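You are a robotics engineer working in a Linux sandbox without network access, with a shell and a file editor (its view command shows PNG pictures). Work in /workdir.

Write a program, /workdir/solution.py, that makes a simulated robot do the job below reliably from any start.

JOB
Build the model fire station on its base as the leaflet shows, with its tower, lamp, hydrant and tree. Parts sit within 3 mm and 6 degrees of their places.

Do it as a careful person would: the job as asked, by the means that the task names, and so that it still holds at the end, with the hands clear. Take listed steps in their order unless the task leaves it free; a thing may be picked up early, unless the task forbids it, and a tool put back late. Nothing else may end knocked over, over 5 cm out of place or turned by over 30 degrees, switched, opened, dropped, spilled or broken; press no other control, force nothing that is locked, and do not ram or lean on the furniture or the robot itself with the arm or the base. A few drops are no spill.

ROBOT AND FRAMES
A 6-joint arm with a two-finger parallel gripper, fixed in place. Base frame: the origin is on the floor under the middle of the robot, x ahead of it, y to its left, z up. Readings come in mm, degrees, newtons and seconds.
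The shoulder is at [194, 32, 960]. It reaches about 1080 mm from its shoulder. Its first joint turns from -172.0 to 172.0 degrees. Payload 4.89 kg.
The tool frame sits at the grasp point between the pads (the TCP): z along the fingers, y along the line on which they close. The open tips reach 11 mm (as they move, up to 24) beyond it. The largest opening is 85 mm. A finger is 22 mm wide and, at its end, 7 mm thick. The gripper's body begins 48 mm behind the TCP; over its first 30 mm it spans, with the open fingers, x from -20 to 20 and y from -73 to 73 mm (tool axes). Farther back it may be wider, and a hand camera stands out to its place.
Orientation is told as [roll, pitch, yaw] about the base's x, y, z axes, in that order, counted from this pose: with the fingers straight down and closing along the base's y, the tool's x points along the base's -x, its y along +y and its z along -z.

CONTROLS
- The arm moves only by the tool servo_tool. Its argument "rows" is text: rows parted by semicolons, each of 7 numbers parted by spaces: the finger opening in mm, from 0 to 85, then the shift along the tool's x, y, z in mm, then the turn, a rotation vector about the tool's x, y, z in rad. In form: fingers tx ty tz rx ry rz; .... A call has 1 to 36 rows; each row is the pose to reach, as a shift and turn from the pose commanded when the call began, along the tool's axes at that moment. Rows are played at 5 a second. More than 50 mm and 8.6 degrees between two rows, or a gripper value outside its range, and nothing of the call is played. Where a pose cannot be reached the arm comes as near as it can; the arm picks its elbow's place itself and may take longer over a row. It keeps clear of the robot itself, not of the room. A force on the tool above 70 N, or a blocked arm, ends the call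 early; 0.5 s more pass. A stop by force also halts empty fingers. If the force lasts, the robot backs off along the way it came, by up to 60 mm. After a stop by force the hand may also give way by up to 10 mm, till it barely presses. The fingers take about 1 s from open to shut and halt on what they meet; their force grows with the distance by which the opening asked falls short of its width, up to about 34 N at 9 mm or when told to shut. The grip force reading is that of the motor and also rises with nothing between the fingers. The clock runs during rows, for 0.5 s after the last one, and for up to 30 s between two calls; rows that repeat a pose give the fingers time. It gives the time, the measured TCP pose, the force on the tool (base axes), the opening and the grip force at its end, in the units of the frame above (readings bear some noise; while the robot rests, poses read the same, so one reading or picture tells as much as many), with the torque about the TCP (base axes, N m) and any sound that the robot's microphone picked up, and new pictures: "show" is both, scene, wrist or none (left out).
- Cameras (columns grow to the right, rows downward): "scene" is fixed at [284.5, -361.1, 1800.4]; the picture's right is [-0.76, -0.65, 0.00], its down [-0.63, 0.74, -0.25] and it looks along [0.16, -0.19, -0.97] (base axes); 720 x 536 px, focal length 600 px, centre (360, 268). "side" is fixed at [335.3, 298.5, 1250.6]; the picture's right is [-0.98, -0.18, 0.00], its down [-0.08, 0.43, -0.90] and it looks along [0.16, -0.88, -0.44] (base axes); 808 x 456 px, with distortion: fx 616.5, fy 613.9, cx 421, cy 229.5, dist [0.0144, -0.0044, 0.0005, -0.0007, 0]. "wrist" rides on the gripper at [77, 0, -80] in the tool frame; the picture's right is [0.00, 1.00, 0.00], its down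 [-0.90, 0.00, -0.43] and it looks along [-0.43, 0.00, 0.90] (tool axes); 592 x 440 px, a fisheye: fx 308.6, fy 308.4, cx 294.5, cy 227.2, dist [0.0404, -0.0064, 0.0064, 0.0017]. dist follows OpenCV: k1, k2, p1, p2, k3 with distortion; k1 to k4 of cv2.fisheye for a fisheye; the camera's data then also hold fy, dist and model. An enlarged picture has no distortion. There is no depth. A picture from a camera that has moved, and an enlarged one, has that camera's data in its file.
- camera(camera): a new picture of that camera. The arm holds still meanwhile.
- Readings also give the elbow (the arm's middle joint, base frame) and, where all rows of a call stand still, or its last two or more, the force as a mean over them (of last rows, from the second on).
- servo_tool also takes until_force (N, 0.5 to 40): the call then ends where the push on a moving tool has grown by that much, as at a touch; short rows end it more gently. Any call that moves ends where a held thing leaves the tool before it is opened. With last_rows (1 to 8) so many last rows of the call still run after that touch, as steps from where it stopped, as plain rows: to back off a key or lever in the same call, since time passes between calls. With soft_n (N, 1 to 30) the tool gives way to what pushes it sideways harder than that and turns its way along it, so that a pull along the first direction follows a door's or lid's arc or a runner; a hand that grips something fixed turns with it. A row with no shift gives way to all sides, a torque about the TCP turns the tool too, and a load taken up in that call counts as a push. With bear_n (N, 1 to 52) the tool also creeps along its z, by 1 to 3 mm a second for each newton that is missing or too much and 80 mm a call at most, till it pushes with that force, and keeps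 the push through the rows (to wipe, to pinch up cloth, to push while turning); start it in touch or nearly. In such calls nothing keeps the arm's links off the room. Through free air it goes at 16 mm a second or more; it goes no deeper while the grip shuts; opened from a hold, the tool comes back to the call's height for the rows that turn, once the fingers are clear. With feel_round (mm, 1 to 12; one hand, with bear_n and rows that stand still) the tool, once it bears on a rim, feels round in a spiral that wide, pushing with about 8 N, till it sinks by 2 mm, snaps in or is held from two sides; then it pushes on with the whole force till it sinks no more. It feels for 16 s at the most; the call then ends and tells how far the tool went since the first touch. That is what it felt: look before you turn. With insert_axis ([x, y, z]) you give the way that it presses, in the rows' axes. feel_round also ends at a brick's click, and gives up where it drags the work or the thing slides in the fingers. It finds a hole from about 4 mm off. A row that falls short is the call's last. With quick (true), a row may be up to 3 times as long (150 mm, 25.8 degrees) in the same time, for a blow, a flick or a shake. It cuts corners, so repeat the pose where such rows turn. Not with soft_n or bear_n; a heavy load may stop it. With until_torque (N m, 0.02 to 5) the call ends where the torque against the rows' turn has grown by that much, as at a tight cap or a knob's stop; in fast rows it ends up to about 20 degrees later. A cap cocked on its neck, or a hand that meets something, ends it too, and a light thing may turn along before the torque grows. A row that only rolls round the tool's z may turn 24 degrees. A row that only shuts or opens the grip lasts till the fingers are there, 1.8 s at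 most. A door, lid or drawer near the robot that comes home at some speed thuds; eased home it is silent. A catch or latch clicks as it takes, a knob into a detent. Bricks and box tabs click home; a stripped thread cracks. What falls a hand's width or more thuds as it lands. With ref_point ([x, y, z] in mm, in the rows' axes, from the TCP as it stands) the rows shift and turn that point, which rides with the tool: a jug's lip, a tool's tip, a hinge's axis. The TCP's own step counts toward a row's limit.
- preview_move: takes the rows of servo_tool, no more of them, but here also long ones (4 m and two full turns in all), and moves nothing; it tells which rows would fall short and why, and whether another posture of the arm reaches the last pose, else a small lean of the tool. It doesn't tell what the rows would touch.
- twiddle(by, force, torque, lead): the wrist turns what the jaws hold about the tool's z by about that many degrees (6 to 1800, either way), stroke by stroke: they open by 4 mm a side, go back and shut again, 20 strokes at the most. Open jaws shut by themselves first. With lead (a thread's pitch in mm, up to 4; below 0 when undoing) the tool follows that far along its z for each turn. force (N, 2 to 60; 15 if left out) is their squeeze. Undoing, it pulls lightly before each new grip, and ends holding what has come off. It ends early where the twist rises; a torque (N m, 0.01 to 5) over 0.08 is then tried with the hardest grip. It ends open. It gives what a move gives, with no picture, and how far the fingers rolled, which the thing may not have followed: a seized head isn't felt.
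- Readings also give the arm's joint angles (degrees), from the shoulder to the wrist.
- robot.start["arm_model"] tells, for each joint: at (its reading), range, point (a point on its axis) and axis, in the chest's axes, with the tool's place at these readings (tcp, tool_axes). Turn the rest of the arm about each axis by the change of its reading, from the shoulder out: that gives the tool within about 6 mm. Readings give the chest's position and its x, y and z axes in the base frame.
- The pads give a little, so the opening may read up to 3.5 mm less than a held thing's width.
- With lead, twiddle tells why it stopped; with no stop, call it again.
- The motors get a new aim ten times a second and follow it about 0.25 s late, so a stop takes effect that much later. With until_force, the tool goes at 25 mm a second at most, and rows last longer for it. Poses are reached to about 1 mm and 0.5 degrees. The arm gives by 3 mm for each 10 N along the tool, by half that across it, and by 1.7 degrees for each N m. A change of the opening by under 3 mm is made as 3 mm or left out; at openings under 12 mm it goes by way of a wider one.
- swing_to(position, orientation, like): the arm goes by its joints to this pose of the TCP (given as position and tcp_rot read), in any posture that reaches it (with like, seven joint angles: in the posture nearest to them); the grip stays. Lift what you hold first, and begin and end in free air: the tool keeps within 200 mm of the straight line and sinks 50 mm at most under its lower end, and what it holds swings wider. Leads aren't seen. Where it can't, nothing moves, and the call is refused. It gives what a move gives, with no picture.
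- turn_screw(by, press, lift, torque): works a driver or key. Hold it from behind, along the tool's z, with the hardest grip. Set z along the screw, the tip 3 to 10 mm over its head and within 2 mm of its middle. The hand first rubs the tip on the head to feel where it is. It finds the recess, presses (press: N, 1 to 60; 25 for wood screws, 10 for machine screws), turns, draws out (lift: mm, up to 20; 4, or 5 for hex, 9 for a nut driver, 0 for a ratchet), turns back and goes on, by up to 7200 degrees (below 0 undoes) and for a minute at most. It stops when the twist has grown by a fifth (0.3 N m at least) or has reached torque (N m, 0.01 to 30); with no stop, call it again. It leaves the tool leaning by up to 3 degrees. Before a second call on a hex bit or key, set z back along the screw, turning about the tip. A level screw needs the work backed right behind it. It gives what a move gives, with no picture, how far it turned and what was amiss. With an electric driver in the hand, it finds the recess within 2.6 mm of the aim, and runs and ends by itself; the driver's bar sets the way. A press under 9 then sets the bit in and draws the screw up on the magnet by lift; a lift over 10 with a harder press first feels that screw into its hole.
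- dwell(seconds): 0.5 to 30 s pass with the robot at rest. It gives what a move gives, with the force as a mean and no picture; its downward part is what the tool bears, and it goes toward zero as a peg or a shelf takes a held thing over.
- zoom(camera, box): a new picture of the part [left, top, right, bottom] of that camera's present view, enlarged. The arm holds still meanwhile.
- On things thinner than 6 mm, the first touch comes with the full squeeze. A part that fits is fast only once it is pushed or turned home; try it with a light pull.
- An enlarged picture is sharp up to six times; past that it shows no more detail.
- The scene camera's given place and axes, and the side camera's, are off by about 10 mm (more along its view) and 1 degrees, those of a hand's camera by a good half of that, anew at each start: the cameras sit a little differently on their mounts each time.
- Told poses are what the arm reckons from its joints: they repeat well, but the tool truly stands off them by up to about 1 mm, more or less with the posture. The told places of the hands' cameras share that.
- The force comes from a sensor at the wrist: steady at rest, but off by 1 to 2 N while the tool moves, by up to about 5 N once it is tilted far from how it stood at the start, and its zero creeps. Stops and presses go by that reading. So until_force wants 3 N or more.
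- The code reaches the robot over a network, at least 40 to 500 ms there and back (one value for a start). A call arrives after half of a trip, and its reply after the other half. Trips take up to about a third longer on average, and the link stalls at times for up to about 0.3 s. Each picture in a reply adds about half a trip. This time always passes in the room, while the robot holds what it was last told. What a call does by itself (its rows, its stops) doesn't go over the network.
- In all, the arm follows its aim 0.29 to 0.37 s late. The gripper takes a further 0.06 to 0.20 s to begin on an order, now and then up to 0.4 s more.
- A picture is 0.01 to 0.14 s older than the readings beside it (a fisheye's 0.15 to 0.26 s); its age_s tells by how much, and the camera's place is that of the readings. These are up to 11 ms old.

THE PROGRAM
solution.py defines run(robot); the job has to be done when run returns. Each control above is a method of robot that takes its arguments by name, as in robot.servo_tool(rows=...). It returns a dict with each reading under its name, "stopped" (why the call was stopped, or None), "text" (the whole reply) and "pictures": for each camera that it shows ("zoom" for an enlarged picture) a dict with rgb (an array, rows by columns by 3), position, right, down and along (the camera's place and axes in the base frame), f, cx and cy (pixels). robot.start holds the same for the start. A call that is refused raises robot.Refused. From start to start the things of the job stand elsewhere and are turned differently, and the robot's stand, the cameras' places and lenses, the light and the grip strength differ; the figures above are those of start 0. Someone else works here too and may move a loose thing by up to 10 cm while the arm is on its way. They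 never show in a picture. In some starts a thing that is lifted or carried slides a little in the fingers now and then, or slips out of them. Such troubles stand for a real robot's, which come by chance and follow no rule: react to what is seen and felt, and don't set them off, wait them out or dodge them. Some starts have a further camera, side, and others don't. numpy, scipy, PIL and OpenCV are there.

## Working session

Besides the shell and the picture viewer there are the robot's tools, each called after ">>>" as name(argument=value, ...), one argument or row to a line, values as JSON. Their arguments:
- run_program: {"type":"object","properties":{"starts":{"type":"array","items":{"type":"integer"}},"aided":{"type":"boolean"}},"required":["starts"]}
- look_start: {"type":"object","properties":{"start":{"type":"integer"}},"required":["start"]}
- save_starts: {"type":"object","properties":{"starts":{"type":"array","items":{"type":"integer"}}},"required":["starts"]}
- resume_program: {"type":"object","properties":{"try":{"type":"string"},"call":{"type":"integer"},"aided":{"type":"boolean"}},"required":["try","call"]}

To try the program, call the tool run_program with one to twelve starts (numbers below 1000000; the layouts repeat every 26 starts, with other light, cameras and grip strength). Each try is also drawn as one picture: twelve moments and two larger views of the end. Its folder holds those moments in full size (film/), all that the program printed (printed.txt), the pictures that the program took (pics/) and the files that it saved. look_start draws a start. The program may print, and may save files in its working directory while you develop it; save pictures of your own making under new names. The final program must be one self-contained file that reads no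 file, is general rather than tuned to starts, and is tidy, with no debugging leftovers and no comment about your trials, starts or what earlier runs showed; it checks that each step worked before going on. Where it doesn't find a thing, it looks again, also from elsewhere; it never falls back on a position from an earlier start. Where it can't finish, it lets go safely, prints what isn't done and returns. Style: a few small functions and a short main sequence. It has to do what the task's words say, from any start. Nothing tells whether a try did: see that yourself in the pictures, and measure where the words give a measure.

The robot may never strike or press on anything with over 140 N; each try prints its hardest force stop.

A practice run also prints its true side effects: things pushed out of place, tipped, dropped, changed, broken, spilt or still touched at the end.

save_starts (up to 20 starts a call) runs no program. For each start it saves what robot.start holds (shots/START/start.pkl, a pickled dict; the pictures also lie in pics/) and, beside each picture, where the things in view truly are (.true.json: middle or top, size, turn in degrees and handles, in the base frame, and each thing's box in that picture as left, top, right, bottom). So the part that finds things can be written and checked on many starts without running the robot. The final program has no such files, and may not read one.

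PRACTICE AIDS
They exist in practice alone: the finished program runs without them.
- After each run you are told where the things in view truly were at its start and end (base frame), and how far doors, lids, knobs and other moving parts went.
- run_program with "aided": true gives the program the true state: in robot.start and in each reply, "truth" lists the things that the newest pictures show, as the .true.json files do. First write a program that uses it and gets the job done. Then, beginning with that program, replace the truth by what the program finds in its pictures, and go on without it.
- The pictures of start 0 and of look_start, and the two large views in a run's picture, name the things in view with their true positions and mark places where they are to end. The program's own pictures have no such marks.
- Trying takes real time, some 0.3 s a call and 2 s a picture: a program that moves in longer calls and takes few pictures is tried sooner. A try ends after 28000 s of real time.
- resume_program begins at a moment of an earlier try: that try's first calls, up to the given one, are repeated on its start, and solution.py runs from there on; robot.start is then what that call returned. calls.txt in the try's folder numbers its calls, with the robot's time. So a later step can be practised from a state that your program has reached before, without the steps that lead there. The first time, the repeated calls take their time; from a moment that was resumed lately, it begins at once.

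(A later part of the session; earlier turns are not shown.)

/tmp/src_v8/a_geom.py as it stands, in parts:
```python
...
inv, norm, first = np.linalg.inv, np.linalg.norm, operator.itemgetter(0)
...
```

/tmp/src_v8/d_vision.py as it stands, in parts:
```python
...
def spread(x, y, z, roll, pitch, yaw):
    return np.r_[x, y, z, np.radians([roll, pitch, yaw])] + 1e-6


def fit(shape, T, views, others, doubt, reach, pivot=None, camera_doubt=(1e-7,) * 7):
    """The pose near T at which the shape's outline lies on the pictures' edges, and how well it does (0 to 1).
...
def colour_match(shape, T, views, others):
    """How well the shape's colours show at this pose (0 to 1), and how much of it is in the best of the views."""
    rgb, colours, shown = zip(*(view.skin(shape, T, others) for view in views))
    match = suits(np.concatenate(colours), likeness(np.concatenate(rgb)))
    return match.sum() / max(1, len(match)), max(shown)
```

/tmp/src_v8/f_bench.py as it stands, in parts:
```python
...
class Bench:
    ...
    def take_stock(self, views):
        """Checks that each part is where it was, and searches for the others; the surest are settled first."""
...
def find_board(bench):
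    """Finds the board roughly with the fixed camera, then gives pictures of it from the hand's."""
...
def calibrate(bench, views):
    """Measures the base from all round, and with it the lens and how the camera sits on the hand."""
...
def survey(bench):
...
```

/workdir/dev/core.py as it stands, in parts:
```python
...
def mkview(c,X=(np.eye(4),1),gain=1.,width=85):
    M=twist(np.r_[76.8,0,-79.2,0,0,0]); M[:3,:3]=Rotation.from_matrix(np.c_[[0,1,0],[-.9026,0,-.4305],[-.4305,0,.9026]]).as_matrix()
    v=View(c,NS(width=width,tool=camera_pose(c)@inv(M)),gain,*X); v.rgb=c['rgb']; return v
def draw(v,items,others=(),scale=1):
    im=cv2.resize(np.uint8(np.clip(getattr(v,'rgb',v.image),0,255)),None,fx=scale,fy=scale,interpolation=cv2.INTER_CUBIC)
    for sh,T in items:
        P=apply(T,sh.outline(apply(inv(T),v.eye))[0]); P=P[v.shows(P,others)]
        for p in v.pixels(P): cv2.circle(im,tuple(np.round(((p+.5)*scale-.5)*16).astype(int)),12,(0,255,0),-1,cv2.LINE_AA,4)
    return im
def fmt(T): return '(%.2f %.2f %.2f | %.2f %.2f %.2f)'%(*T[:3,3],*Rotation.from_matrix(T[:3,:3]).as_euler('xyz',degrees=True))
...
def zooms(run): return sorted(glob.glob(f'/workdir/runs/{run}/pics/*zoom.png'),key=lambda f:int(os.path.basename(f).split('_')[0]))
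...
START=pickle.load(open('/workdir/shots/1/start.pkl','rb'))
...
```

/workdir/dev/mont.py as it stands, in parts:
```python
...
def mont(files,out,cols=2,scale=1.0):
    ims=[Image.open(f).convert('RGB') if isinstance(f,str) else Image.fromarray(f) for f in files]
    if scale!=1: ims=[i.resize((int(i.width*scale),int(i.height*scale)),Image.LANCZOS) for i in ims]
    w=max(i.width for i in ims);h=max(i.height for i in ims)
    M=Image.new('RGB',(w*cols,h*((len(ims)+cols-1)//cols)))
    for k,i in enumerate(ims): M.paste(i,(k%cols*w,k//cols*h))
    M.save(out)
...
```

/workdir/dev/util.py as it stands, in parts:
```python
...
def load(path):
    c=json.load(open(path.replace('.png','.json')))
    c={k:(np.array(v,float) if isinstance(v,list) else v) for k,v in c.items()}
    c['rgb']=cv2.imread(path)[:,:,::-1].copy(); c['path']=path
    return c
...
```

>>> run_program(
  starts=[400,401,402,403,404,405,406,407,408,409],
)

```text
start 400: the program ran to its end; ended at 1250 s after 462 calls; force stops 0; side effects: none; picture: runs/047_start400/film.png
truly, at the start (base frame, mm): diorama base middle [494.0, -512.0, 803.0], turned -90.0 degrees; long brick wall middle [566.0, -267.0, 790.0], turned -90.0 degrees; short brick wall middle [491.0, -312.0, 790.0], turned -90.0 degrees; short brick wall middle [491.0, -212.0, 790.0], turned -90.0 degrees; red bay door middle [414.0, -312.0, 774.0], turned -90.0 degrees; red bay door middle [414.0, -212.0, 774.0], turned -90.0 degrees; name wall middle [341.0, -447.0, 764.0], turned -90.0 degrees; station roof middle [487.0, -847.0, 761.0], turned 125.0 degrees; hose tower middle [300.0, -836.0, 803.0], turned 94.0 degrees; belfry middle [280.0, -747.0, 767.0], turned -1.0 degrees; green spire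 middle [292.0, -564.0, 765.0], turned 107.0 degrees; street lamp middle [293.0, -633.0, 782.0], turned -137.0 degrees; hydrant middle [291.0, -304.0, 757.0], turned -129.0 degrees; model tree middle [378.0, -453.0, 783.0], turned 74.0 degrees; black work board middle [436.0, -512.0, 749.0], turned -90.0 degrees; leaflet middle [725.0, -537.0, 873.0], turned -91.0 degrees
truly, at the end (base frame, mm): diorama base middle [494.0, -512.0, 803.0], turned -90.0 degrees; long brick wall middle [557.0, -477.0, 810.0], turned -90.0 degrees; short brick wall middle [518.0, -407.0, 810.0], turned 0.0 degrees; short brick wall middle [518.0, -547.0, 810.0], turned 0.0 degrees; red bay door middle [479.0, -442.0, 794.0], turned -91.0 degrees; red bay door middle [479.0, -512.0, 794.0], turned -90.0 degrees; name wall middle [479.0, -477.0, 836.0], turned -90.0 degrees; station roof middle [518.0, -477.0, 865.0], turned 90.0 degrees; hose tower middle [536.0, -604.0, 823.0], turned 180.0 degrees; belfry middle [536.0, -605.0, 891.0], turned 0.0 degrees; green spire middle [536.0, -605.0, 920.0], turned 90.0 degrees; street lamp middle [434.0, -400.0, 802.0], turned -41.0 degrees; hydrant middle [432.0, -556.0, 777.0], turned 1.0 degrees; model tree middle [450.0, -608.0, 803.0], turned -46.0 degrees; leaflet middle [725.0, -537.0, 873.0], turned -91.0 degrees; black work board middle [436.0, -512.0, 749.0], turned -90.0 degrees
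Looking again: the arm was stopped on its way, or lost what it held
Not done: nothing

start 401: the program ran to its end; ended at 324 s after 100 calls; force stops 0; side effects: none; picture: runs/047_start401/film.png
truly, at the start (base frame, mm): diorama base middle [545.0, -544.0, 803.0], turned -89.0 degrees; long brick wall middle [613.0, -298.0, 790.0], turned -89.0 degrees; short brick wall middle [539.0, -345.0, 790.0], turned -89.0 degrees; short brick wall middle [537.0, -245.0, 790.0], turned -89.0 degrees; red bay door middle [462.0, -346.0, 774.0], turned -89.0 degrees; red bay door middle [460.0, -246.0, 774.0], turned -89.0 degrees; name wall middle [391.0, -482.0, 764.0], turned -89.0 degrees; station roof middle [587.0, -784.0, 761.0], turned -96.0 degrees; hose tower middle [345.0, -645.0, 803.0], turned -23.0 degrees; belfry middle [377.0, -893.0, 767.0], turned -65.0 degrees; green spire middle [422.0, -789.0, 765.0], turned -55.0 degrees; street lamp middle [498.0, -871.0, 782.0], turned -36.0 degrees; hydrant middle [495.0, -776.0, 757.0], turned 145.0 degrees; model tree middle [351.0, -422.0, 783.0], turned 22.0 degrees
truly, at the end (base frame, mm): diorama base middle [545.0, -544.0, 803.0], turned -89.0 degrees; long brick wall middle [613.0, -298.0, 790.0], turned -89.0 degrees; short brick wall middle [539.0, -345.0, 790.0], turned -89.0 degrees; short brick wall middle [537.0, -245.0, 790.0], turned -89.0 degrees; red bay door middle [462.0, -346.0, 774.0], turned -89.0 degrees; red bay door middle [460.0, -246.0, 774.0], turned -89.0 degrees; name wall middle [391.0, -482.0, 764.0], turned -89.0 degrees; station roof middle [587.0, -784.0, 761.0], turned -96.0 degrees; hose tower middle [345.0, -645.0, 803.0], turned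 -23.0 degrees; belfry middle [377.0, -893.0, 767.0], turned -65.0 degrees; green spire middle [422.0, -789.0, 765.0], turned -55.0 degrees; street lamp middle [498.0, -871.0, 782.0], turned -36.0 degrees; hydrant middle [495.0, -776.0, 757.0], turned 145.0 degrees; model tree middle [351.0, -422.0, 783.0], turned 22.0 degrees; leaflet middle [793.0, -453.0, 873.0], turned -94.0 degrees; black work board middle [487.0, -545.0, 749.0], turned -89.0 degrees
Stopped: the base was not found
Not done: long wall, left wall, right wall, left door, right door, name wall, roof, tower, belfry, spire, tree, hydrant, lamp

start 402: the program ran to its end; ended at 1299 s after 520 calls; force stops 0; side effects: none; picture: runs/047_start402/film.png
truly, at the start (base frame, mm): diorama base middle [549.0, -447.0, 803.0], turned -90.0 degrees; long brick wall middle [621.0, -202.0, 790.0], turned -90.0 degrees; short brick wall middle [546.0, -247.0, 790.0], turned -90.0 degrees; short brick wall middle [546.0, -147.0, 790.0], turned -90.0 degrees; red bay door middle [469.0, -247.0, 774.0], turned -90.0 degrees; red bay door middle [469.0, -147.0, 774.0], turned -90.0 degrees; name wall middle [396.0, -383.0, 764.0], turned -90.0 degrees; station roof middle [592.0, -697.0, 761.0], turned -87.0 degrees; hose tower middle [358.0, -571.0, 803.0], turned 92.0 degrees; belfry middle [396.0, -786.0, 767.0], turned -157.0 degrees; green spire middle [368.0, -650.0, 765.0], turned -118.0 degrees; street lamp middle [374.0, -185.0, 782.0], turned -55.0 degrees; hydrant middle [323.0, -728.0, 757.0], turned 168.0 degrees; model tree middle [347.0, -469.0, 783.0], turned -21.0 degrees; black work board middle [491.0, -447.0, 749.0], turned -90.0 degrees; leaflet middle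 [791.0, -417.0, 873.0], turned -90.0 degrees
truly, at the end (base frame, mm): diorama base middle [500.0, -446.0, 803.0], turned -93.0 degrees; long brick wall middle [564.0, -415.0, 810.0], turned -93.0 degrees; short brick wall middle [530.0, -343.0, 810.0], turned -3.0 degrees; short brick wall middle [521.0, -482.0, 810.0], turned -3.0 degrees; red bay door middle [489.0, -376.0, 794.0], turned -94.0 degrees; red bay door middle [485.0, -445.0, 794.0], turned -93.0 degrees; name wall middle [487.0, -410.0, 836.0], turned -93.0 degrees; station roof middle [525.0, -412.0, 865.0], turned -93.0 degrees; hose tower middle [537.0, -540.0, 823.0], turned 87.0 degrees; belfry middle [537.0, -540.0, 891.0], turned 177.0 degrees; green spire middle [537.0, -541.0, 920.0], turned -93.0 degrees; street lamp middle [446.0, -331.0, 802.0], turned 69.0 degrees; hydrant middle [436.0, -486.0, 777.0], turned -40.0 degrees; model tree middle [451.0, -539.0, 803.0], turned -138.0 degrees; black work board middle [491.0, -447.0, 749.0], turned -90.0 degrees; leaflet middle [791.0, -417.0, 873.0], turned -90.0 degrees
Looking again: the arm was stopped on its way, or lost what it held
Not done: nothing

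start 403: the program ran to its end; ended at 1145 s after 443 calls; force stops 0; side effects: none; picture: runs/047_start403/film.png
truly, at the start (base frame, mm): diorama base middle [700.0, -446.0, 803.0], turned -90.0 degrees; long brick wall middle [773.0, -201.0, 790.0], turned -90.0 degrees; short brick wall middle [698.0, -246.0, 790.0], turned -90.0 degrees; short brick wall middle [698.0, -146.0, 790.0], turned -90.0 degrees; red bay door middle [621.0, -246.0, 774.0], turned -90.0 degrees; red bay door middle [621.0, -146.0, 774.0], turned -90.0 degrees; name wall middle [547.0, -381.0, 764.0], turned -90.0 degrees; station roof middle [719.0, -692.0, 761.0], turned 94.0 degrees; hose tower middle [533.0, -541.0, 803.0], turned -133.0 degrees; belfry middle [483.0, -727.0, 767.0], turned 29.0 degrees; green spire middle [595.0, -784.0, 765.0], turned 33.0 degrees; street lamp middle [663.0, -190.0, 782.0], turned -143.0 degrees; hydrant middle [572.0, -431.0, 757.0], turned -139.0 degrees; model tree middle [619.0, -661.0, 783.0], turned -175.0 degrees
truly, at the end (base frame, mm): diorama base middle [700.0, -446.0, 803.0], turned -90.0 degrees; long brick wall middle [763.0, -412.0, 810.0], turned -90.0 degrees; short brick wall middle [724.0, -341.0, 810.0], turned 0.0 degrees; short brick wall middle [724.0, -482.0, 810.0], turned 0.0 degrees; red bay door middle [685.0, -377.0, 794.0], turned -90.0 degrees; red bay door middle [685.0, -446.0, 794.0], turned -90.0 degrees; name wall middle [685.0, -412.0, 836.0], turned -90.0 degrees; station roof middle [724.0, -411.0, 865.0], turned 90.0 degrees; hose tower middle [742.0, -538.0, 823.0], turned -90.0 degrees; belfry middle [742.0, -538.0, 891.0], turned 90.0 degrees; green spire middle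 [742.0, -538.0, 920.0], turned 90.0 degrees; street lamp middle [640.0, -334.0, 802.0], turned -173.0 degrees; hydrant middle [638.0, -490.0, 777.0], turned -135.0 degrees; model tree middle [656.0, -542.0, 803.0], turned 10.0 degrees; black work board middle [642.0, -446.0, 749.0], turned -90.0 degrees; leaflet middle [964.0, -477.0, 873.0], turned -87.0 degrees
Not done: nothing

start 404: the program ran to its end; ended at 1098 s after 418 calls; force stops 0; side effects: none; picture: runs/047_start404/film.png
truly, at the start (base frame, mm): diorama base middle [597.0, -347.0, 803.0], turned -90.0 degrees; long brick wall middle [669.0, -102.0, 790.0], turned -90.0 degrees; short brick wall middle [594.0, -147.0, 790.0], turned -90.0 degrees; short brick wall middle [594.0, -47.0, 790.0], turned -90.0 degrees; red bay door middle [517.0, -147.0, 774.0], turned -90.0 degrees; red bay door middle [517.0, -47.0, 774.0], turned -90.0 degrees; name wall middle [444.0, -282.0, 764.0], turned -90.0 degrees; station roof middle [704.0, -644.0, 761.0], turned -14.0 degrees; hose tower middle [556.0, -533.0, 803.0], turned 32.0 degrees; belfry middle [480.0, -383.0, 767.0], turned 66.0 degrees; green spire middle [454.0, -457.0, 765.0], turned 77.0 degrees; street lamp middle [360.0, -527.0, 774.0], turned -64.0 degrees; hydrant middle [408.0, -285.0, 757.0], turned 159.0 degrees; model tree middle [423.0, -649.0, 783.0], turned 112.0 degrees; black work board middle [539.0, -347.0, 749.0], turned -90.0 degrees
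truly, at the end (base frame, mm): diorama base middle [597.0, -347.0, 803.0], turned -90.0 degrees; long brick wall middle [659.0, -312.0, 810.0], turned -90.0 degrees; short brick wall middle [621.0, -242.0, 810.0], turned 0.0 degrees; short brick wall middle [620.0, -382.0, 810.0], turned 0.0 degrees; red bay door middle [582.0, -277.0, 794.0], turned -90.0 degrees; red bay door middle [582.0, -347.0, 794.0], turned -90.0 degrees; name wall middle [582.0, -312.0, 836.0], turned -90.0 degrees; station roof middle [621.0, -312.0, 865.0], turned -90.0 degrees; hose tower middle [639.0, -439.0, 823.0], turned -90.0 degrees; belfry middle [639.0, -439.0, 891.0], turned 0.0 degrees; green spire middle [638.0, -439.0, 920.0], turned 90.0 degrees; street lamp middle [537.0, -235.0, 802.0], turned -81.0 degrees; hydrant middle [535.0, -391.0, 777.0], turned 119.0 degrees; model tree middle [553.0, -443.0, 803.0], turned -58.0 degrees; black work board middle [539.0, -347.0, 749.0], turned -90.0 degrees; leaflet middle [853.0, -254.0, 873.0], turned -93.0 degrees
Not done: nothing

start 405: the program ran to its end; ended at 1099 s after 473 calls; force stops 0; side effects: none; picture: runs/047_start405/film.png
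truly, at the start (base frame, mm): diorama base middle [601.0, -385.0, 803.0], turned -90.0 degrees; long brick wall middle [674.0, -141.0, 790.0], turned -90.0 degrees; short brick wall middle [599.0, -185.0, 790.0], turned -90.0 degrees; short brick wall middle [599.0, -85.0, 790.0], turned -90.0 degrees; red bay door middle [522.0, -185.0, 774.0], turned -90.0 degrees; red bay door middle [522.0, -85.0, 774.0], turned -90.0 degrees; name wall middle [448.0, -320.0, 764.0], turned -90.0 degrees; station roof middle [705.0, -704.0, 761.0], turned 174.0 degrees; hose tower middle [395.0, -734.0, 803.0], turned 124.0 degrees; belfry middle [509.0, -720.0, 767.0], turned 108.0 degrees; green spire middle [537.0, -644.0, 765.0], turned 29.0 degrees; street lamp middle [388.0, -528.0, 782.0], turned -78.0 degrees; hydrant middle [363.0, -388.0, 749.0], turned -161.0 degrees; model tree middle [454.0, -480.0, 783.0], turned 24.0 degrees
truly, at the end (base frame, mm): diorama base middle [600.0, -385.0, 803.0], turned -90.0 degrees; long brick wall middle [663.0, -351.0, 810.0], turned -90.0 degrees; short brick wall middle [625.0, -281.0, 810.0], turned 0.0 degrees; short brick wall middle [623.0, -421.0, 810.0], turned 0.0 degrees; red bay door middle [586.0, -315.0, 794.0], turned -90.0 degrees; red bay door middle [586.0, -386.0, 794.0], turned -90.0 degrees; name wall middle [586.0, -350.0, 836.0], turned -90.0 degrees; station roof middle [624.0, -351.0, 865.0], turned 90.0 degrees; hose tower middle [642.0, -477.0, 823.0], turned 180.0 degrees; belfry middle [642.0, -477.0, 891.0], turned 90.0 degrees; green spire middle [642.0, -477.0, 920.0], turned -90.0 degrees; street lamp middle [541.0, -273.0, 802.0], turned -70.0 degrees; hydrant middle [538.0, -429.0, 777.0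], turned -162.0 degrees; model tree middle [556.0, -481.0, 803.0], turned -158.0 degrees; black work board middle [543.0, -385.0, 749.0], turned -90.0 degrees; leaflet middle [869.0, -364.0, 873.0], turned -96.0 degrees
Not done: nothing

start 406: the program ran to its end; ended at 3473 s after 799 calls; force stops 0; side effects: none; picture: runs/047_start406/film.png
truly, at the start (base frame, mm): diorama base middle [656.0, -356.0, 803.0], turned 77.0 degrees; long brick wall middle [719.0, -102.0, 790.0], turned -90.0 degrees; short brick wall middle [644.0, -147.0, 790.0], turned -90.0 degrees; short brick wall middle [644.0, -47.0, 790.0], turned -90.0 degrees; red bay door middle [567.0, -147.0, 774.0], turned -90.0 degrees; red bay door middle [567.0, -47.0, 774.0], turned -90.0 degrees; name wall middle [494.0, -282.0, 764.0], turned -90.0 degrees; station roof middle [734.0, -675.0, 761.0], turned 5.0 degrees; hose tower middle [498.0, -712.0, 803.0], turned 111.0 degrees; belfry middle [561.0, -597.0, 767.0], turned -179.0 degrees; green spire middle [409.0, -490.0, 763.0], turned 33.0 degrees; street lamp middle [470.0, -186.0, 782.0], turned 125.0 degrees; hydrant middle [409.0, -293.0, 746.0], turned 90.0 degrees; model tree middle [402.0, -610.0, 775.0], turned -98.0 degrees
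truly, at the end (base frame, mm): diorama base middle [656.0, -356.0, 803.0], turned 77.0 degrees; long brick wall middle [719.0, -102.0, 790.0], turned -90.0 degrees; short brick wall middle [644.0, -147.0, 790.0], turned -90.0 degrees; short brick wall middle [644.0, -47.0, 790.0], turned -90.0 degrees; red bay door middle [567.0, -147.0, 774.0], turned -90.0 degrees; red bay door middle [567.0, -47.0, 774.0], turned -90.0 degrees; name wall middle [494.0, -282.0, 764.0], turned -90.0 degrees; station roof middle [734.0, -675.0, 761.0], turned 5.0 degrees; hose tower middle [498.0, -712.0, 803.0], turned 111.0 degrees; belfry middle [561.0, -597.0, 767.0], turned -179.0 degrees; green spire middle [409.0, -490.0, 763.0], turned 33.0 degrees; street lamp middle [470.0, -186.0, 782.0], turned 125.0 degrees; hydrant middle [409.0, -293.0, 746.0], turned 90.0 degrees; model tree middle [402.0, -610.0, 775.0], turned -98.0 degrees; black work board middle [589.0, -347.0, 749.0], turned -90.0 degrees; leaflet middle [895.0, -373.0, 873.0], turned -87.0 degrees
Looking again: the long wall is not where it was
Looking again: the long wall is not where it was
Looking again: the long wall is not where it was
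Looking again: the long wall is not where it was
Looking again: the long wall is not where it was
Looking again: the long wall is not where it was
Looking again: the long wall is not where it was
Looking again: the long wall is not where it was
Looking again: the long wall is not where it was
Looking again: the long wall is not where it was
Looking again: the long wall is not where it was
Looking again: the long wall is not where it was
Looking again: the long wall is not where it was
Looking again: the long wall is not where it was
Looking again: the long wall is not where it was
Looking again: the long wall is not where it was
Looking again: the long wall is not where it was
Looking again: the long wall is not where it was
Looking again: the long wall is not where it was
Looking again: the long wall is not where it was
Looking again: the long wall is not where it was
Looking again: the long wall is not where it was
Looking again: the long wall is not where it was
Looking again: the long wall is not where it was
Looking again: the long wall is not where it was
Looking again: the long wall is not where it was
Looking again: the long wall is not where it was
Looking again: the long wall is not where it was
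Looking again: the long wall is not where it was
Looking again: the long wall is not where it was
Not done: long wall, left wall, right wall, left door, right door, name wall, roof, tower, belfry, spire, tree, hydrant, lamp

start 407: the program ran to its end; ended at 1048 s after 433 calls; force stops 0; side effects: none; picture: runs/047_start407/film.png
truly, at the start (base frame, mm): diorama base middle [597.0, -397.0, 803.0], turned -90.0 degrees; long brick wall middle [669.0, -152.0, 790.0], turned -90.0 degrees; short brick wall middle [594.0, -197.0, 790.0], turned -90.0 degrees; short brick wall middle [594.0, -97.0, 790.0], turned -90.0 degrees; red bay door middle [517.0, -197.0, 774.0], turned -90.0 degrees; red bay door middle [517.0, -97.0, 774.0], turned -90.0 degrees; name wall middle [444.0, -332.0, 764.0], turned -90.0 degrees; station roof middle [622.0, -696.0, 761.0], turned 105.0 degrees; hose tower middle [480.0, -649.0, 803.0], turned -140.0 degrees; belfry middle [385.0, -585.0, 767.0], turned 162.0 degrees; green spire middle [355.0, -696.0, 763.0], turned 157.0 degrees; street lamp middle [375.0, -531.0, 782.0], turned -168.0 degrees; hydrant middle [362.0, -497.0, 749.0], turned 96.0 degrees; model tree middle [391.0, -381.0, 783.0], turned -68.0 degrees
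truly, at the end (base frame, mm): diorama base middle [597.0, -397.0, 803.0], turned -90.0 degrees; long brick wall middle [659.0, -362.0, 810.0], turned -90.0 degrees; short brick wall middle [620.0, -292.0, 810.0], turned 0.0 degrees; short brick wall middle [621.0, -432.0, 810.0], turned 0.0 degrees; red bay door middle [582.0, -327.0, 794.0], turned -90.0 degrees; red bay door middle [582.0, -397.0, 794.0], turned -90.0 degrees; name wall middle [582.0, -362.0, 836.0], turned -90.0 degrees; station roof middle [620.0, -362.0, 865.0], turned 90.0 degrees; hose tower middle [639.0, -489.0, 823.0], turned -90.0 degrees; belfry middle [639.0, -490.0, 891.0], turned -180.0 degrees; green spire middle [638.0, -490.0, 920.0], turned 90.0 degrees; street lamp middle [537.0, -285.0, 802.0], turned 168.0 degrees; hydrant middle [535.0, -441.0, 777.0], turned 63.0 degrees; model tree middle [553.0, -493.0, 803.0], turned -175.0 degrees; black work board middle [539.0, -397.0, 749.0], turned -90.0 degrees; leaflet middle [857.0, -486.0, 873.0], turned -95.0 degrees
Not done: nothing

start 408: the program ran to its end; ended at 1280 s after 443 calls; force stops 0; side effects: none; picture: runs/047_start408/film.png
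truly, at the start (base frame, mm): diorama base middle [499.0, -452.0, 803.0], turned -90.0 degrees; long brick wall middle [572.0, -208.0, 790.0], turned -90.0 degrees; short brick wall middle [497.0, -252.0, 790.0], turned -90.0 degrees; short brick wall middle [497.0, -152.0, 790.0], turned -90.0 degrees; red bay door middle [420.0, -252.0, 774.0], turned -90.0 degrees; red bay door middle [420.0, -152.0, 774.0], turned -90.0 degrees; name wall middle [346.0, -386.0, 764.0], turned -90.0 degrees; station roof middle [597.0, -734.0, 761.0], turned -179.0 degrees; hose tower middle [287.0, -518.0, 803.0], turned 4.0 degrees; belfry middle [471.0, -680.0, 767.0], turned -107.0 degrees; green spire middle [275.0, -403.0, 765.0], turned -159.0 degrees; street lamp middle [341.0, -766.0, 782.0], turned 97.0 degrees; hydrant middle [464.0, -625.0, 757.0], turned -127.0 degrees; model tree middle [305.0, -624.0, 783.0], turned -17.0 degrees; black work board middle [441.0, -452.0, 749.0], turned -90.0 degrees
truly, at the end (base frame, mm): diorama base middle [499.0, -452.0, 803.0], turned -90.0 degrees; long brick wall middle [561.0, -418.0, 810.0], turned -90.0 degrees; short brick wall middle [523.0, -347.0, 810.0], turned 0.0 degrees; short brick wall middle [522.0, -487.0, 810.0], turned 0.0 degrees; red bay door middle [484.0, -383.0, 794.0], turned -90.0 degrees; red bay door middle [484.0, -452.0, 794.0], turned -90.0 degrees; name wall middle [484.0, -417.0, 836.0], turned -90.0 degrees; station roof middle [523.0, -417.0, 865.0], turned 90.0 degrees; hose tower middle [540.0, -545.0, 823.0], turned 90.0 degrees; belfry middle [541.0, -545.0, 891.0], turned 179.0 degrees; green spire middle [540.0, -544.0, 920.0], turned 180.0 degrees; street lamp middle [439.0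, -340.0, 802.0], turned 172.0 degrees; hydrant middle [436.0, -496.0, 777.0], turned 135.0 degrees; model tree middle [454.0, -548.0, 803.0], turned -160.0 degrees; leaflet middle [774.0, -380.0, 873.0], turned -82.0 degrees; black work board middle [441.0, -452.0, 749.0], turned -90.0 degrees
Not done: nothing

start 409: the program ran to its end; ended at 1337 s after 473 calls; force stops 0; side effects: none; picture: runs/047_start409/film.png
truly, at the start (base frame, mm): diorama base middle [491.0, -577.0, 803.0], turned -90.0 degrees; long brick wall middle [563.0, -332.0, 790.0], turned -90.0 degrees; short brick wall middle [488.0, -377.0, 790.0], turned -90.0 degrees; short brick wall middle [488.0, -277.0, 790.0], turned -90.0 degrees; red bay door middle [411.0, -377.0, 774.0], turned -90.0 degrees; red bay door middle [411.0, -277.0, 774.0], turned -90.0 degrees; name wall middle [338.0, -512.0, 764.0], turned -90.0 degrees; station roof middle [505.0, -926.0, 761.0], turned 85.0 degrees; hose tower middle [376.0, -917.0, 803.0], turned 14.0 degrees; belfry middle [394.0, -795.0, 767.0], turned 126.0 degrees; green spire middle [257.0, -770.0, 764.0], turned 133.0 degrees; street lamp middle [312.0, -293.0, 782.0], turned -10.0 degrees; hydrant middle [384.0, -543.0, 757.0], turned -33.0 degrees; model tree middle [460.0, -768.0, 783.0], turned -3.0 degrees; black work board middle [433.0, -577.0, 749.0], turned -90.0 degrees
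truly, at the end (base frame, mm): diorama base middle [491.0, -577.0, 803.0], turned -90.0 degrees; long brick wall middle [554.0, -542.0, 810.0], turned -90.0 degrees; short brick wall middle [514.0, -472.0, 810.0], turned 0.0 degrees; short brick wall middle [515.0, -612.0, 810.0], turned 0.0 degrees; red bay door middle [477.0, -507.0, 794.0], turned -90.0 degrees; red bay door middle [476.0, -577.0, 794.0], turned -90.0 degrees; name wall middle [477.0, -542.0, 836.0], turned -90.0 degrees; station roof middle [515.0, -542.0, 865.0], turned 90.0 degrees; hose tower middle [534.0, -669.0, 823.0], turned 0.0 degrees; belfry middle [534.0, -670.0, 891.0], turned -180.0 degrees; green spire middle [534.0, -670.0, 920.0], turned -180.0 degrees; street lamp middle [431.0, -465.0, 802.0], turned 127.0 degrees; hydrant middle [430.0, -621.0, 777.0], turned -32.0 degrees; model tree middle [448.0, -673.0, 803.0], turned -60.0 degrees; black work board middle [433.0, -577.0, 749.0], turned -90.0 degrees; leaflet middle [765.0, -559.0, 873.0], turned -99.0 degrees
Looking again: the roof is not where it was
Not done: nothing
```

```bash
cd /workdir/dev && cat mont.py util.py | head -50; ls ../runs/047_start401/pics | head -30; ls ../runs/047_start401/pics/*zoom.png | wc -l; ls ../runs/047_start406/pics/*zoom.png | wc -l; cat t19.py
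```

```text
import sys
from PIL import Image
def mont(files,out,cols=2,scale=1.0):
    ims=[Image.open(f).convert('RGB') if isinstance(f,str) else Image.fromarray(f) for f in files]
    if scale!=1: ims=[i.resize((int(i.width*scale),int(i.height*scale)),Image.LANCZOS) for i in ims]
    w=max(i.width for i in ims);h=max(i.height for i in ims)
    M=Image.new('RGB',(w*cols,h*((len(ims)+cols-1)//cols)))
    for k,i in enumerate(ims): M.paste(i,(k%cols*w,k//cols*h))
    M.save(out)
if __name__=='__main__':
    mont(sys.argv[4:],sys.argv[1],int(sys.argv[2]),float(sys.argv[3]))
import json,glob,cv2,numpy as np,pickle,sys
from scipy.spatial.transform import Rotation as Rot
from mont import mont
def load(path):
    c=json.load(open(path.replace('.png','.json')))
    c={k:(np.array(v,float) if isinstance(v,list) else v) for k,v in c.items()}
    c['rgb']=cv2.imread(path)[:,:,::-1].copy(); c['path']=path
    return c
def camT(c):
    T=np.eye(4); T[:3,:3]=Rot.from_matrix(np.c_[c['right'],c['down'],c['along']]).as_matrix(); T[:3,3]=c['position']; return T
def se3(x):
    T=np.eye(4); T[:3,:3]=Rot.from_rotvec(x[3:6]).as_matrix(); T[:3,3]=x[:3]; return T
def proj(c,T,P):
    Q=(np.atleast_2d(P)-T[:3,3])@T[:3,:3]
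    return Q[:,:2]/Q[:,2:]*c['f']+[c['cx'],c['cy']]
000_scene.json
000_scene.png
000_side.json
000_side.png
000_wrist.json
000_wrist.png
001_scene.json
001_scene.png
002_wrist.json
002_wrist.png
004_zoom.json
004_zoom.png
005_wrist.json
005_wrist.png
006_zoom.json
006_zoom.png
008_wrist.json
008_wrist.png
010_zoom.json
010_zoom.png
011_wrist.json
011_wrist.png
012_zoom.json
012_zoom.png
014_wrist.json
014_wrist.png
015_zoom.json
015_zoom.png
016_wrist.json
016_wrist.png
48
380
# the first stock-taking of recorded runs
from core import *
runs=sorted(glob.glob("../runs/%s*/k00[1-4]*.pkl"%sys.argv[2]))[int(sys.argv[1])::2]; bad=0; n=0; low=[]
for f in runs:
    b,by,views,d=kept(f); k=int(f[-8:-4])
    if d['thing'] or any(p.pose is not None for p in b.parts) or not d['truth']: continue
    tr=list({(t['name'],tuple(t['centre'])):t for r in map(json.loads,open(os.path.dirname(f)+'/replies.txt')) if k-27<=r['n']<=k for t in r.get('truth') or []}.values())
    t0=time.time(); LOG.clear(); b.take_stock(views); n+=1
    E=[p.name+' None' if p.pose is None else err(p,p.pose,tr)[0] for p in b.parts if p.pose is None or err(p,p.pose,tr)[1]>4 or 5<lean(p.pose)<175]
    low+=[(l[3],l[1]) for l in LOG if l[0]=='find' and l[4] and float(l[3])<.55]
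    if E: print(f[8:20],'%.0fs'%(time.time()-t0),E); bad+=1
print(n,'bad',bad,sorted(low))
```

```bash
cd /workdir/dev && python3 - <<'EOF'
from core import *
Z=zooms('047_start401'); mont(['../runs/047_start401/pics/001_scene.png']+Z[:11],'v.png',4,.45)
Z=zooms('047_start406'); mont(Z[:4]+Z[6:8]+Z[12:18],'v2.png',4,.45)
EOF
```

```text
(no output)
```

View /workdir/dev/v.png

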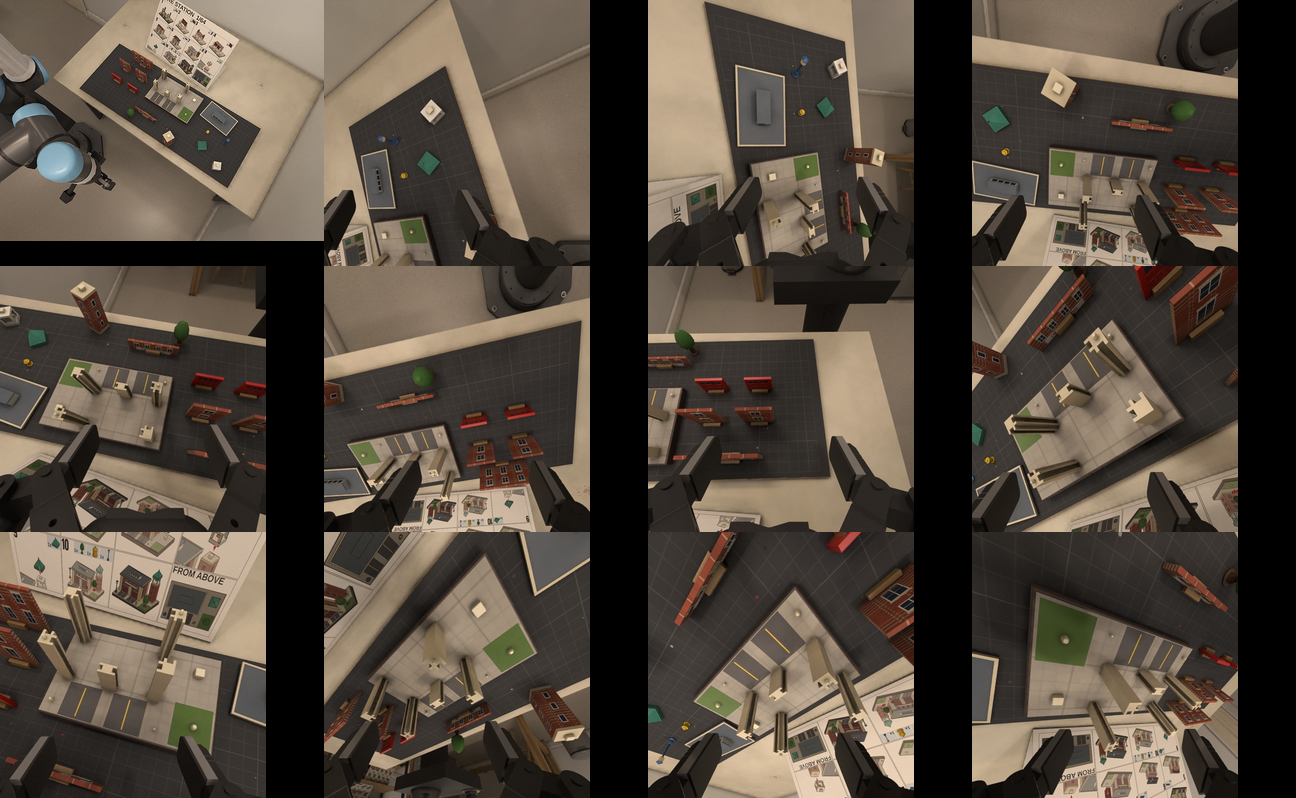

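View /workdir/dev/v2.png

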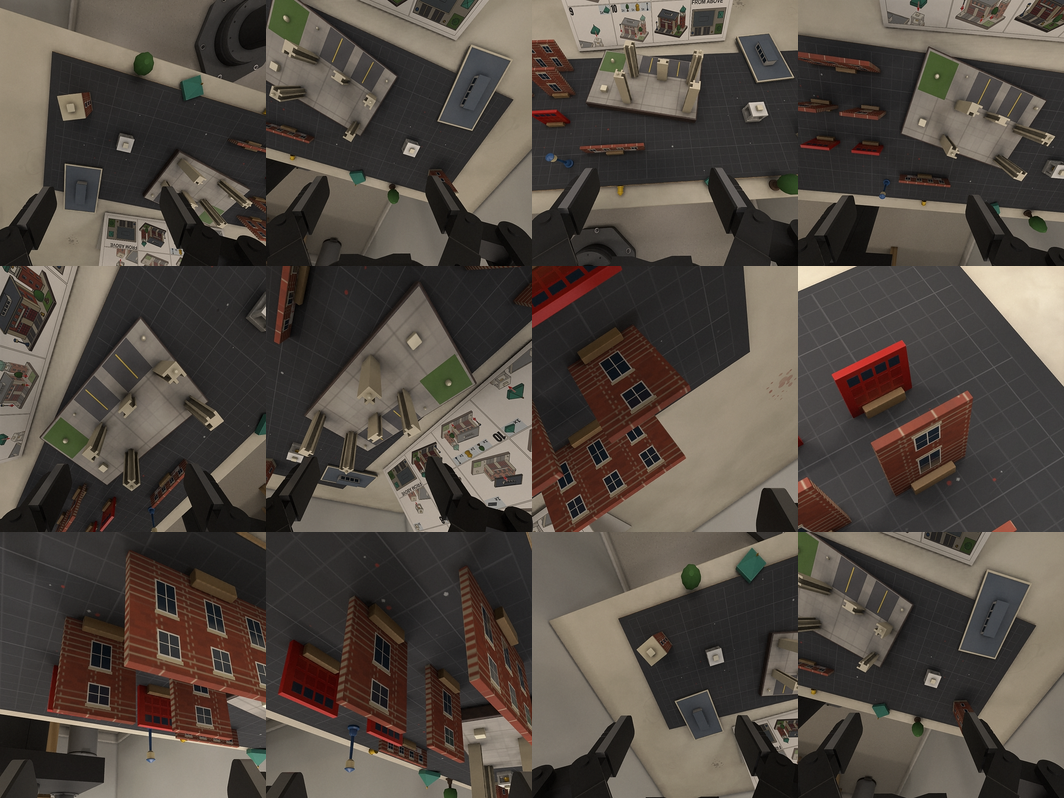

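```bash
cd /workdir/dev && cat > replay.py <<'EOF'
# the survey of a recorded run, from its pictures
from core import *
def replay_bench(run, skip=0):
    Z=zooms(run)[skip:]; scenes=sorted(glob.glob(f'/workdir/runs/{run}/pics/*_scene.png'))
    b=Bench(NS(start=START, camera=lambda camera: {'pictures':{'scene':load(scenes[1])}}))
    b.travel=lambda T: None; b.vantage=lambda *a,**k: None
    b.look=lambda *a: mkview(load(Z.pop(0)),(b.correction,b.scale),b.gain)
    b.Z=Z
    return b
if __name__=='__main__':
    VERBOSE[0]=True
    b=replay_bench(sys.argv[1])
    try: survey(b)
    except Trouble as t: print(t)
EOF
python3 replay.py 047_start401 | cut -c1-200 & python3 replay.py 047_start406 | grep -v guess | cut -c1-200 > /tmp/406.txt; wait; cat /tmp/406.txt
```

```text
rough board (471.78 -526.81 740.00 | 0.00 0.00 -88.52)
board (489.24 -545.58 740.00 | -0.00 0.00 -88.63) 0.5315099420725422
board (489.24 -545.58 740.00 | -0.00 0.00 -88.63) 0.5317788070650485
gain [0.90910647 1.00520975 1.08952458]
calibrated (3.79 0.74 -4.53 | 0.31 -0.15 0.17) 1.0017358339851037 base (544.53 -543.57 747.49 | -0.09 0.04 -88.89) 0.47 0.70
rough board (475.80 -522.47 740.00 | 0.00 0.00 -88.65)
board (485.89 -545.69 740.00 | -0.00 0.00 -88.85) 0.5590554705513422
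board (485.90 -545.69 740.00 | -0.00 0.00 -88.85) 0.5595932812234277
gain [0.87295087 0.97765341 1.07140129]
calibrated (4.34 1.37 -4.50 | 0.43 -0.24 0.25) 0.9995363133284574 base (544.37 -543.72 747.70 | -0.12 0.02 -88.98) 0.53 0.73
rough board (471.96 -523.30 740.00 | 0.00 0.00 -88.62)
board (489.33 -545.51 740.00 | -0.00 0.00 -88.64) 0.5229838203644842
board (489.33 -545.51 740.00 | -0.00 0.00 -88.64) 0.5229590294966232
gain [0.86134987 0.96293969 1.05410717]
calibrated (4.06 1.01 -4.85 | 0.37 -0.21 0.21) 1.0035427882745507 base (544.37 -543.64 747.39 | -0.13 0.06 -88.92) 0.49 0.69
rough board (471.78 -525.26 740.00 | 0.00 0.00 -88.64)
board (486.10 -546.64 740.00 | -0.00 0.00 -88.89) 0.5806101366374115
board (486.06 -545.89 740.00 | -0.00 0.00 -88.86) 0.5600087783414956
gain [0.88388407 0.98667416 1.0827184 ]
calibrated (4.31 1.74 -4.71 | 0.50 -0.22 0.17) 1.001357537723047 base (544.28 -543.59 747.64 | -0.13 0.01 -88.91) 0.40 0.74
the base was not found
rough board (590.68 -308.69 740.00 | 0.00 0.00 -91.46)
board (590.47 -350.24 740.00 | -0.00 0.00 -89.71) 0.4093530027207069
board (588.82 -350.19 740.00 | -0.00 0.00 -90.30) 0.3785062488980104
gain [1.12372432 1.1925679  1.2147629 ]
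calibrated (2.05 0.71 -3.52 | 0.04 0.51 0.06) 1.0015357934204592 base (656.33 -355.85 748.15 | 0.01 -0.03 76.83) 0.82 0.86
board (589.29 -346.68 748.15 | -0.00 0.00 -90.01) 
find roof 6 0.66 False
find tower 6 0.87 ('(498.35 -712.30 748.03 | -0.00 0.00 -159.00)', '')
find long wall 6 0.87 ('(719.40 -101.63 747.64 | 0.00 0.00 -90.00)', '')
find tree 6 0.78 ('(402.28 -610.21 740.11 | -0.00 -0.00 91.07)', '')
find left wall 6 0.78 ('(644.37 -146.61 747.90 | -0.00 -0.00 89.97)', '')
find right wall 6 0.79 ('(644.23 -46.79 748.02 | -0.00 0.00 90.28)', '')
find spire 6 0.73 ('(412.89 -490.13 746.35 | -10.94 6.86 121.67)', '')
find name wall 6 0.75 ('(494.21 -281.90 747.65 | 0.00 0.00 90.04)', '')
find belfry 6 0.70 ('(561.35 -596.84 748.08 | 0.00 -0.00 -89.12)', '')
find left door 6 0.76 ('(567.23 -146.79 747.89 | 0.00 0.00 -90.03)', '')
find right door 6 0.82 ('(567.27 -46.79 748.04 | -0.00 0.00 90.28)', '')
find lamp 6 0.84 ('(470.15 -185.87 748.23 | 0.00 -0.00 140.19)', '')
find hydrant 6 0.66 False
find roof 6 0.66 ('(734.48 -674.94 747.88 | -0.00 -0.00 -174.81)', '')
find hydrant 6 0.55 False
find hydrant 6 0.59 ('(418.74 -293.09 746.55 | 91.00 0.00 -91.95)', '')
```

```bash
cd /workdir/dev && cat > t25.py <<'EOF'
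import core
from replay import *
b=replay_bench(sys.argv[1]); views=find_board(b)
near=[]; ins=b.inspect
def insp(*a,**k):
    near.extend(ins(*a,**k)); return near
b.inspect=insp
print(calibrate(b,views), [l for l in LOG if l[0]=='calibrated'])
for v in near:
    q=fit(b.base.shape,b.base.pose,[v],[],spread(0,0,0,0,0,0),1)[1]
    T,q2=fit(b.base.shape,b.base.pose,[v],[],spread(2,2,2,.5,.5,.5),4)
    print('%.2f free %.2f'%(q,q2),fmt(inv(b.base.pose)@T),'match %.2f'%colour_match(b.base.shape,b.base.pose,[v],[])[0], 'f %.0f'%v.f)
mont([draw(v,[(b.base.shape,b.base.pose)]) for v in near],'v.png',3,.85)
EOF
python3 t25.py 047_start401 &
cat > t26.py <<'EOF'
import core
from replay import *
b=replay_bench(sys.argv[1]); views=find_board(b); calibrate(b,views)
for k in range(int(sys.argv[2])):
    for p in b.parts: p.pose=None
    LOG.clear(); b.take_stock(views)
    print(k,[(l[1],l[3],l[4][0][1:16]) for l in LOG if l[0]=='find' and l[4] and 'wall' in l[1]],flush=True)
EOF
timeout 500 python3 t26.py 047_start406 12; wait
```

```text
False [('calibrated', '(3.79 0.74 -4.53 | 0.31 -0.15 0.17)', np.float64(1.0017358339851037), 'base', '(544.53 -543.57 747.49 | -0.09 0.04 -88.89)', '0.47 0.70')]
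0.47 free 0.84 (1.14 0.46 0.78 | 0.23 -0.11 0.01) match 0.88 f 405
0.57 free 0.84 (-0.73 0.40 -0.52 | -0.15 -0.20 -0.12) match 0.91 f 381
0.78 free 0.81 (0.13 -0.38 0.17 | -0.34 -0.11 0.04) match 0.89 f 330
0.86 free 0.86 (0.16 0.31 -0.34 | 0.23 -0.10 -0.03) match 0.87 f 360
0.81 free 0.84 (-0.19 -0.02 -0.49 | 0.07 0.18 0.01) match 0.95 f 344
0.65 free 0.85 (0.97 -0.31 0.71 | -0.10 -0.42 0.08) match 0.87 f 368
0 [('long wall', '0.87', '719.40 -101.63 '), ('left wall', '0.78', '644.37 -146.61 '), ('right wall', '0.79', '644.23 -46.79 7'), ('name wall', '0.75', '494.21 -281.90 ')]
1 [('left wall', '0.78', '644.37 -146.61 '), ('right wall', '0.73', '719.38 -132.83 '), ('name wall', '0.74', '494.21 -281.90 '), ('long wall', '0.27', '644.71 5.58 811')]
2 [('long wall', '0.87', '719.40 -101.63 '), ('left wall', '0.78', '644.37 -146.61 '), ('right wall', '0.79', '644.23 -46.79 7'), ('name wall', '0.75', '494.21 -281.90 ')]
3 [('left wall', '0.78', '644.37 -146.61 '), ('right wall', '0.73', '719.38 -132.84 '), ('name wall', '0.75', '494.21 -281.90 '), ('long wall', '0.27', '644.66 5.60 811')]
4 [('left wall', '0.78', '644.37 -146.61 '), ('right wall', '0.73', '719.38 -132.84 '), ('name wall', '0.75', '494.21 -281.90 '), ('long wall', '0.27', '644.65 5.61 811')]
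5 [('left wall', '0.78', '644.37 -146.61 '), ('right wall', '0.73', '719.38 -132.85 '), ('name wall', '0.75', '494.21 -281.90 '), ('long wall', '0.27', '644.68 5.60 811')]
6 [('long wall', '0.87', '719.40 -101.63 '), ('left wall', '0.78', '644.37 -146.61 '), ('right wall', '0.79', '644.23 -46.79 7'), ('name wall', '0.75', '494.21 -281.90 ')]
7 [('left wall', '0.78', '644.37 -146.61 '), ('right wall', '0.73', '719.39 -132.84 '), ('name wall', '0.75', '494.21 -281.90 '), ('long wall', '0.27', '644.63 5.60 811')]
```

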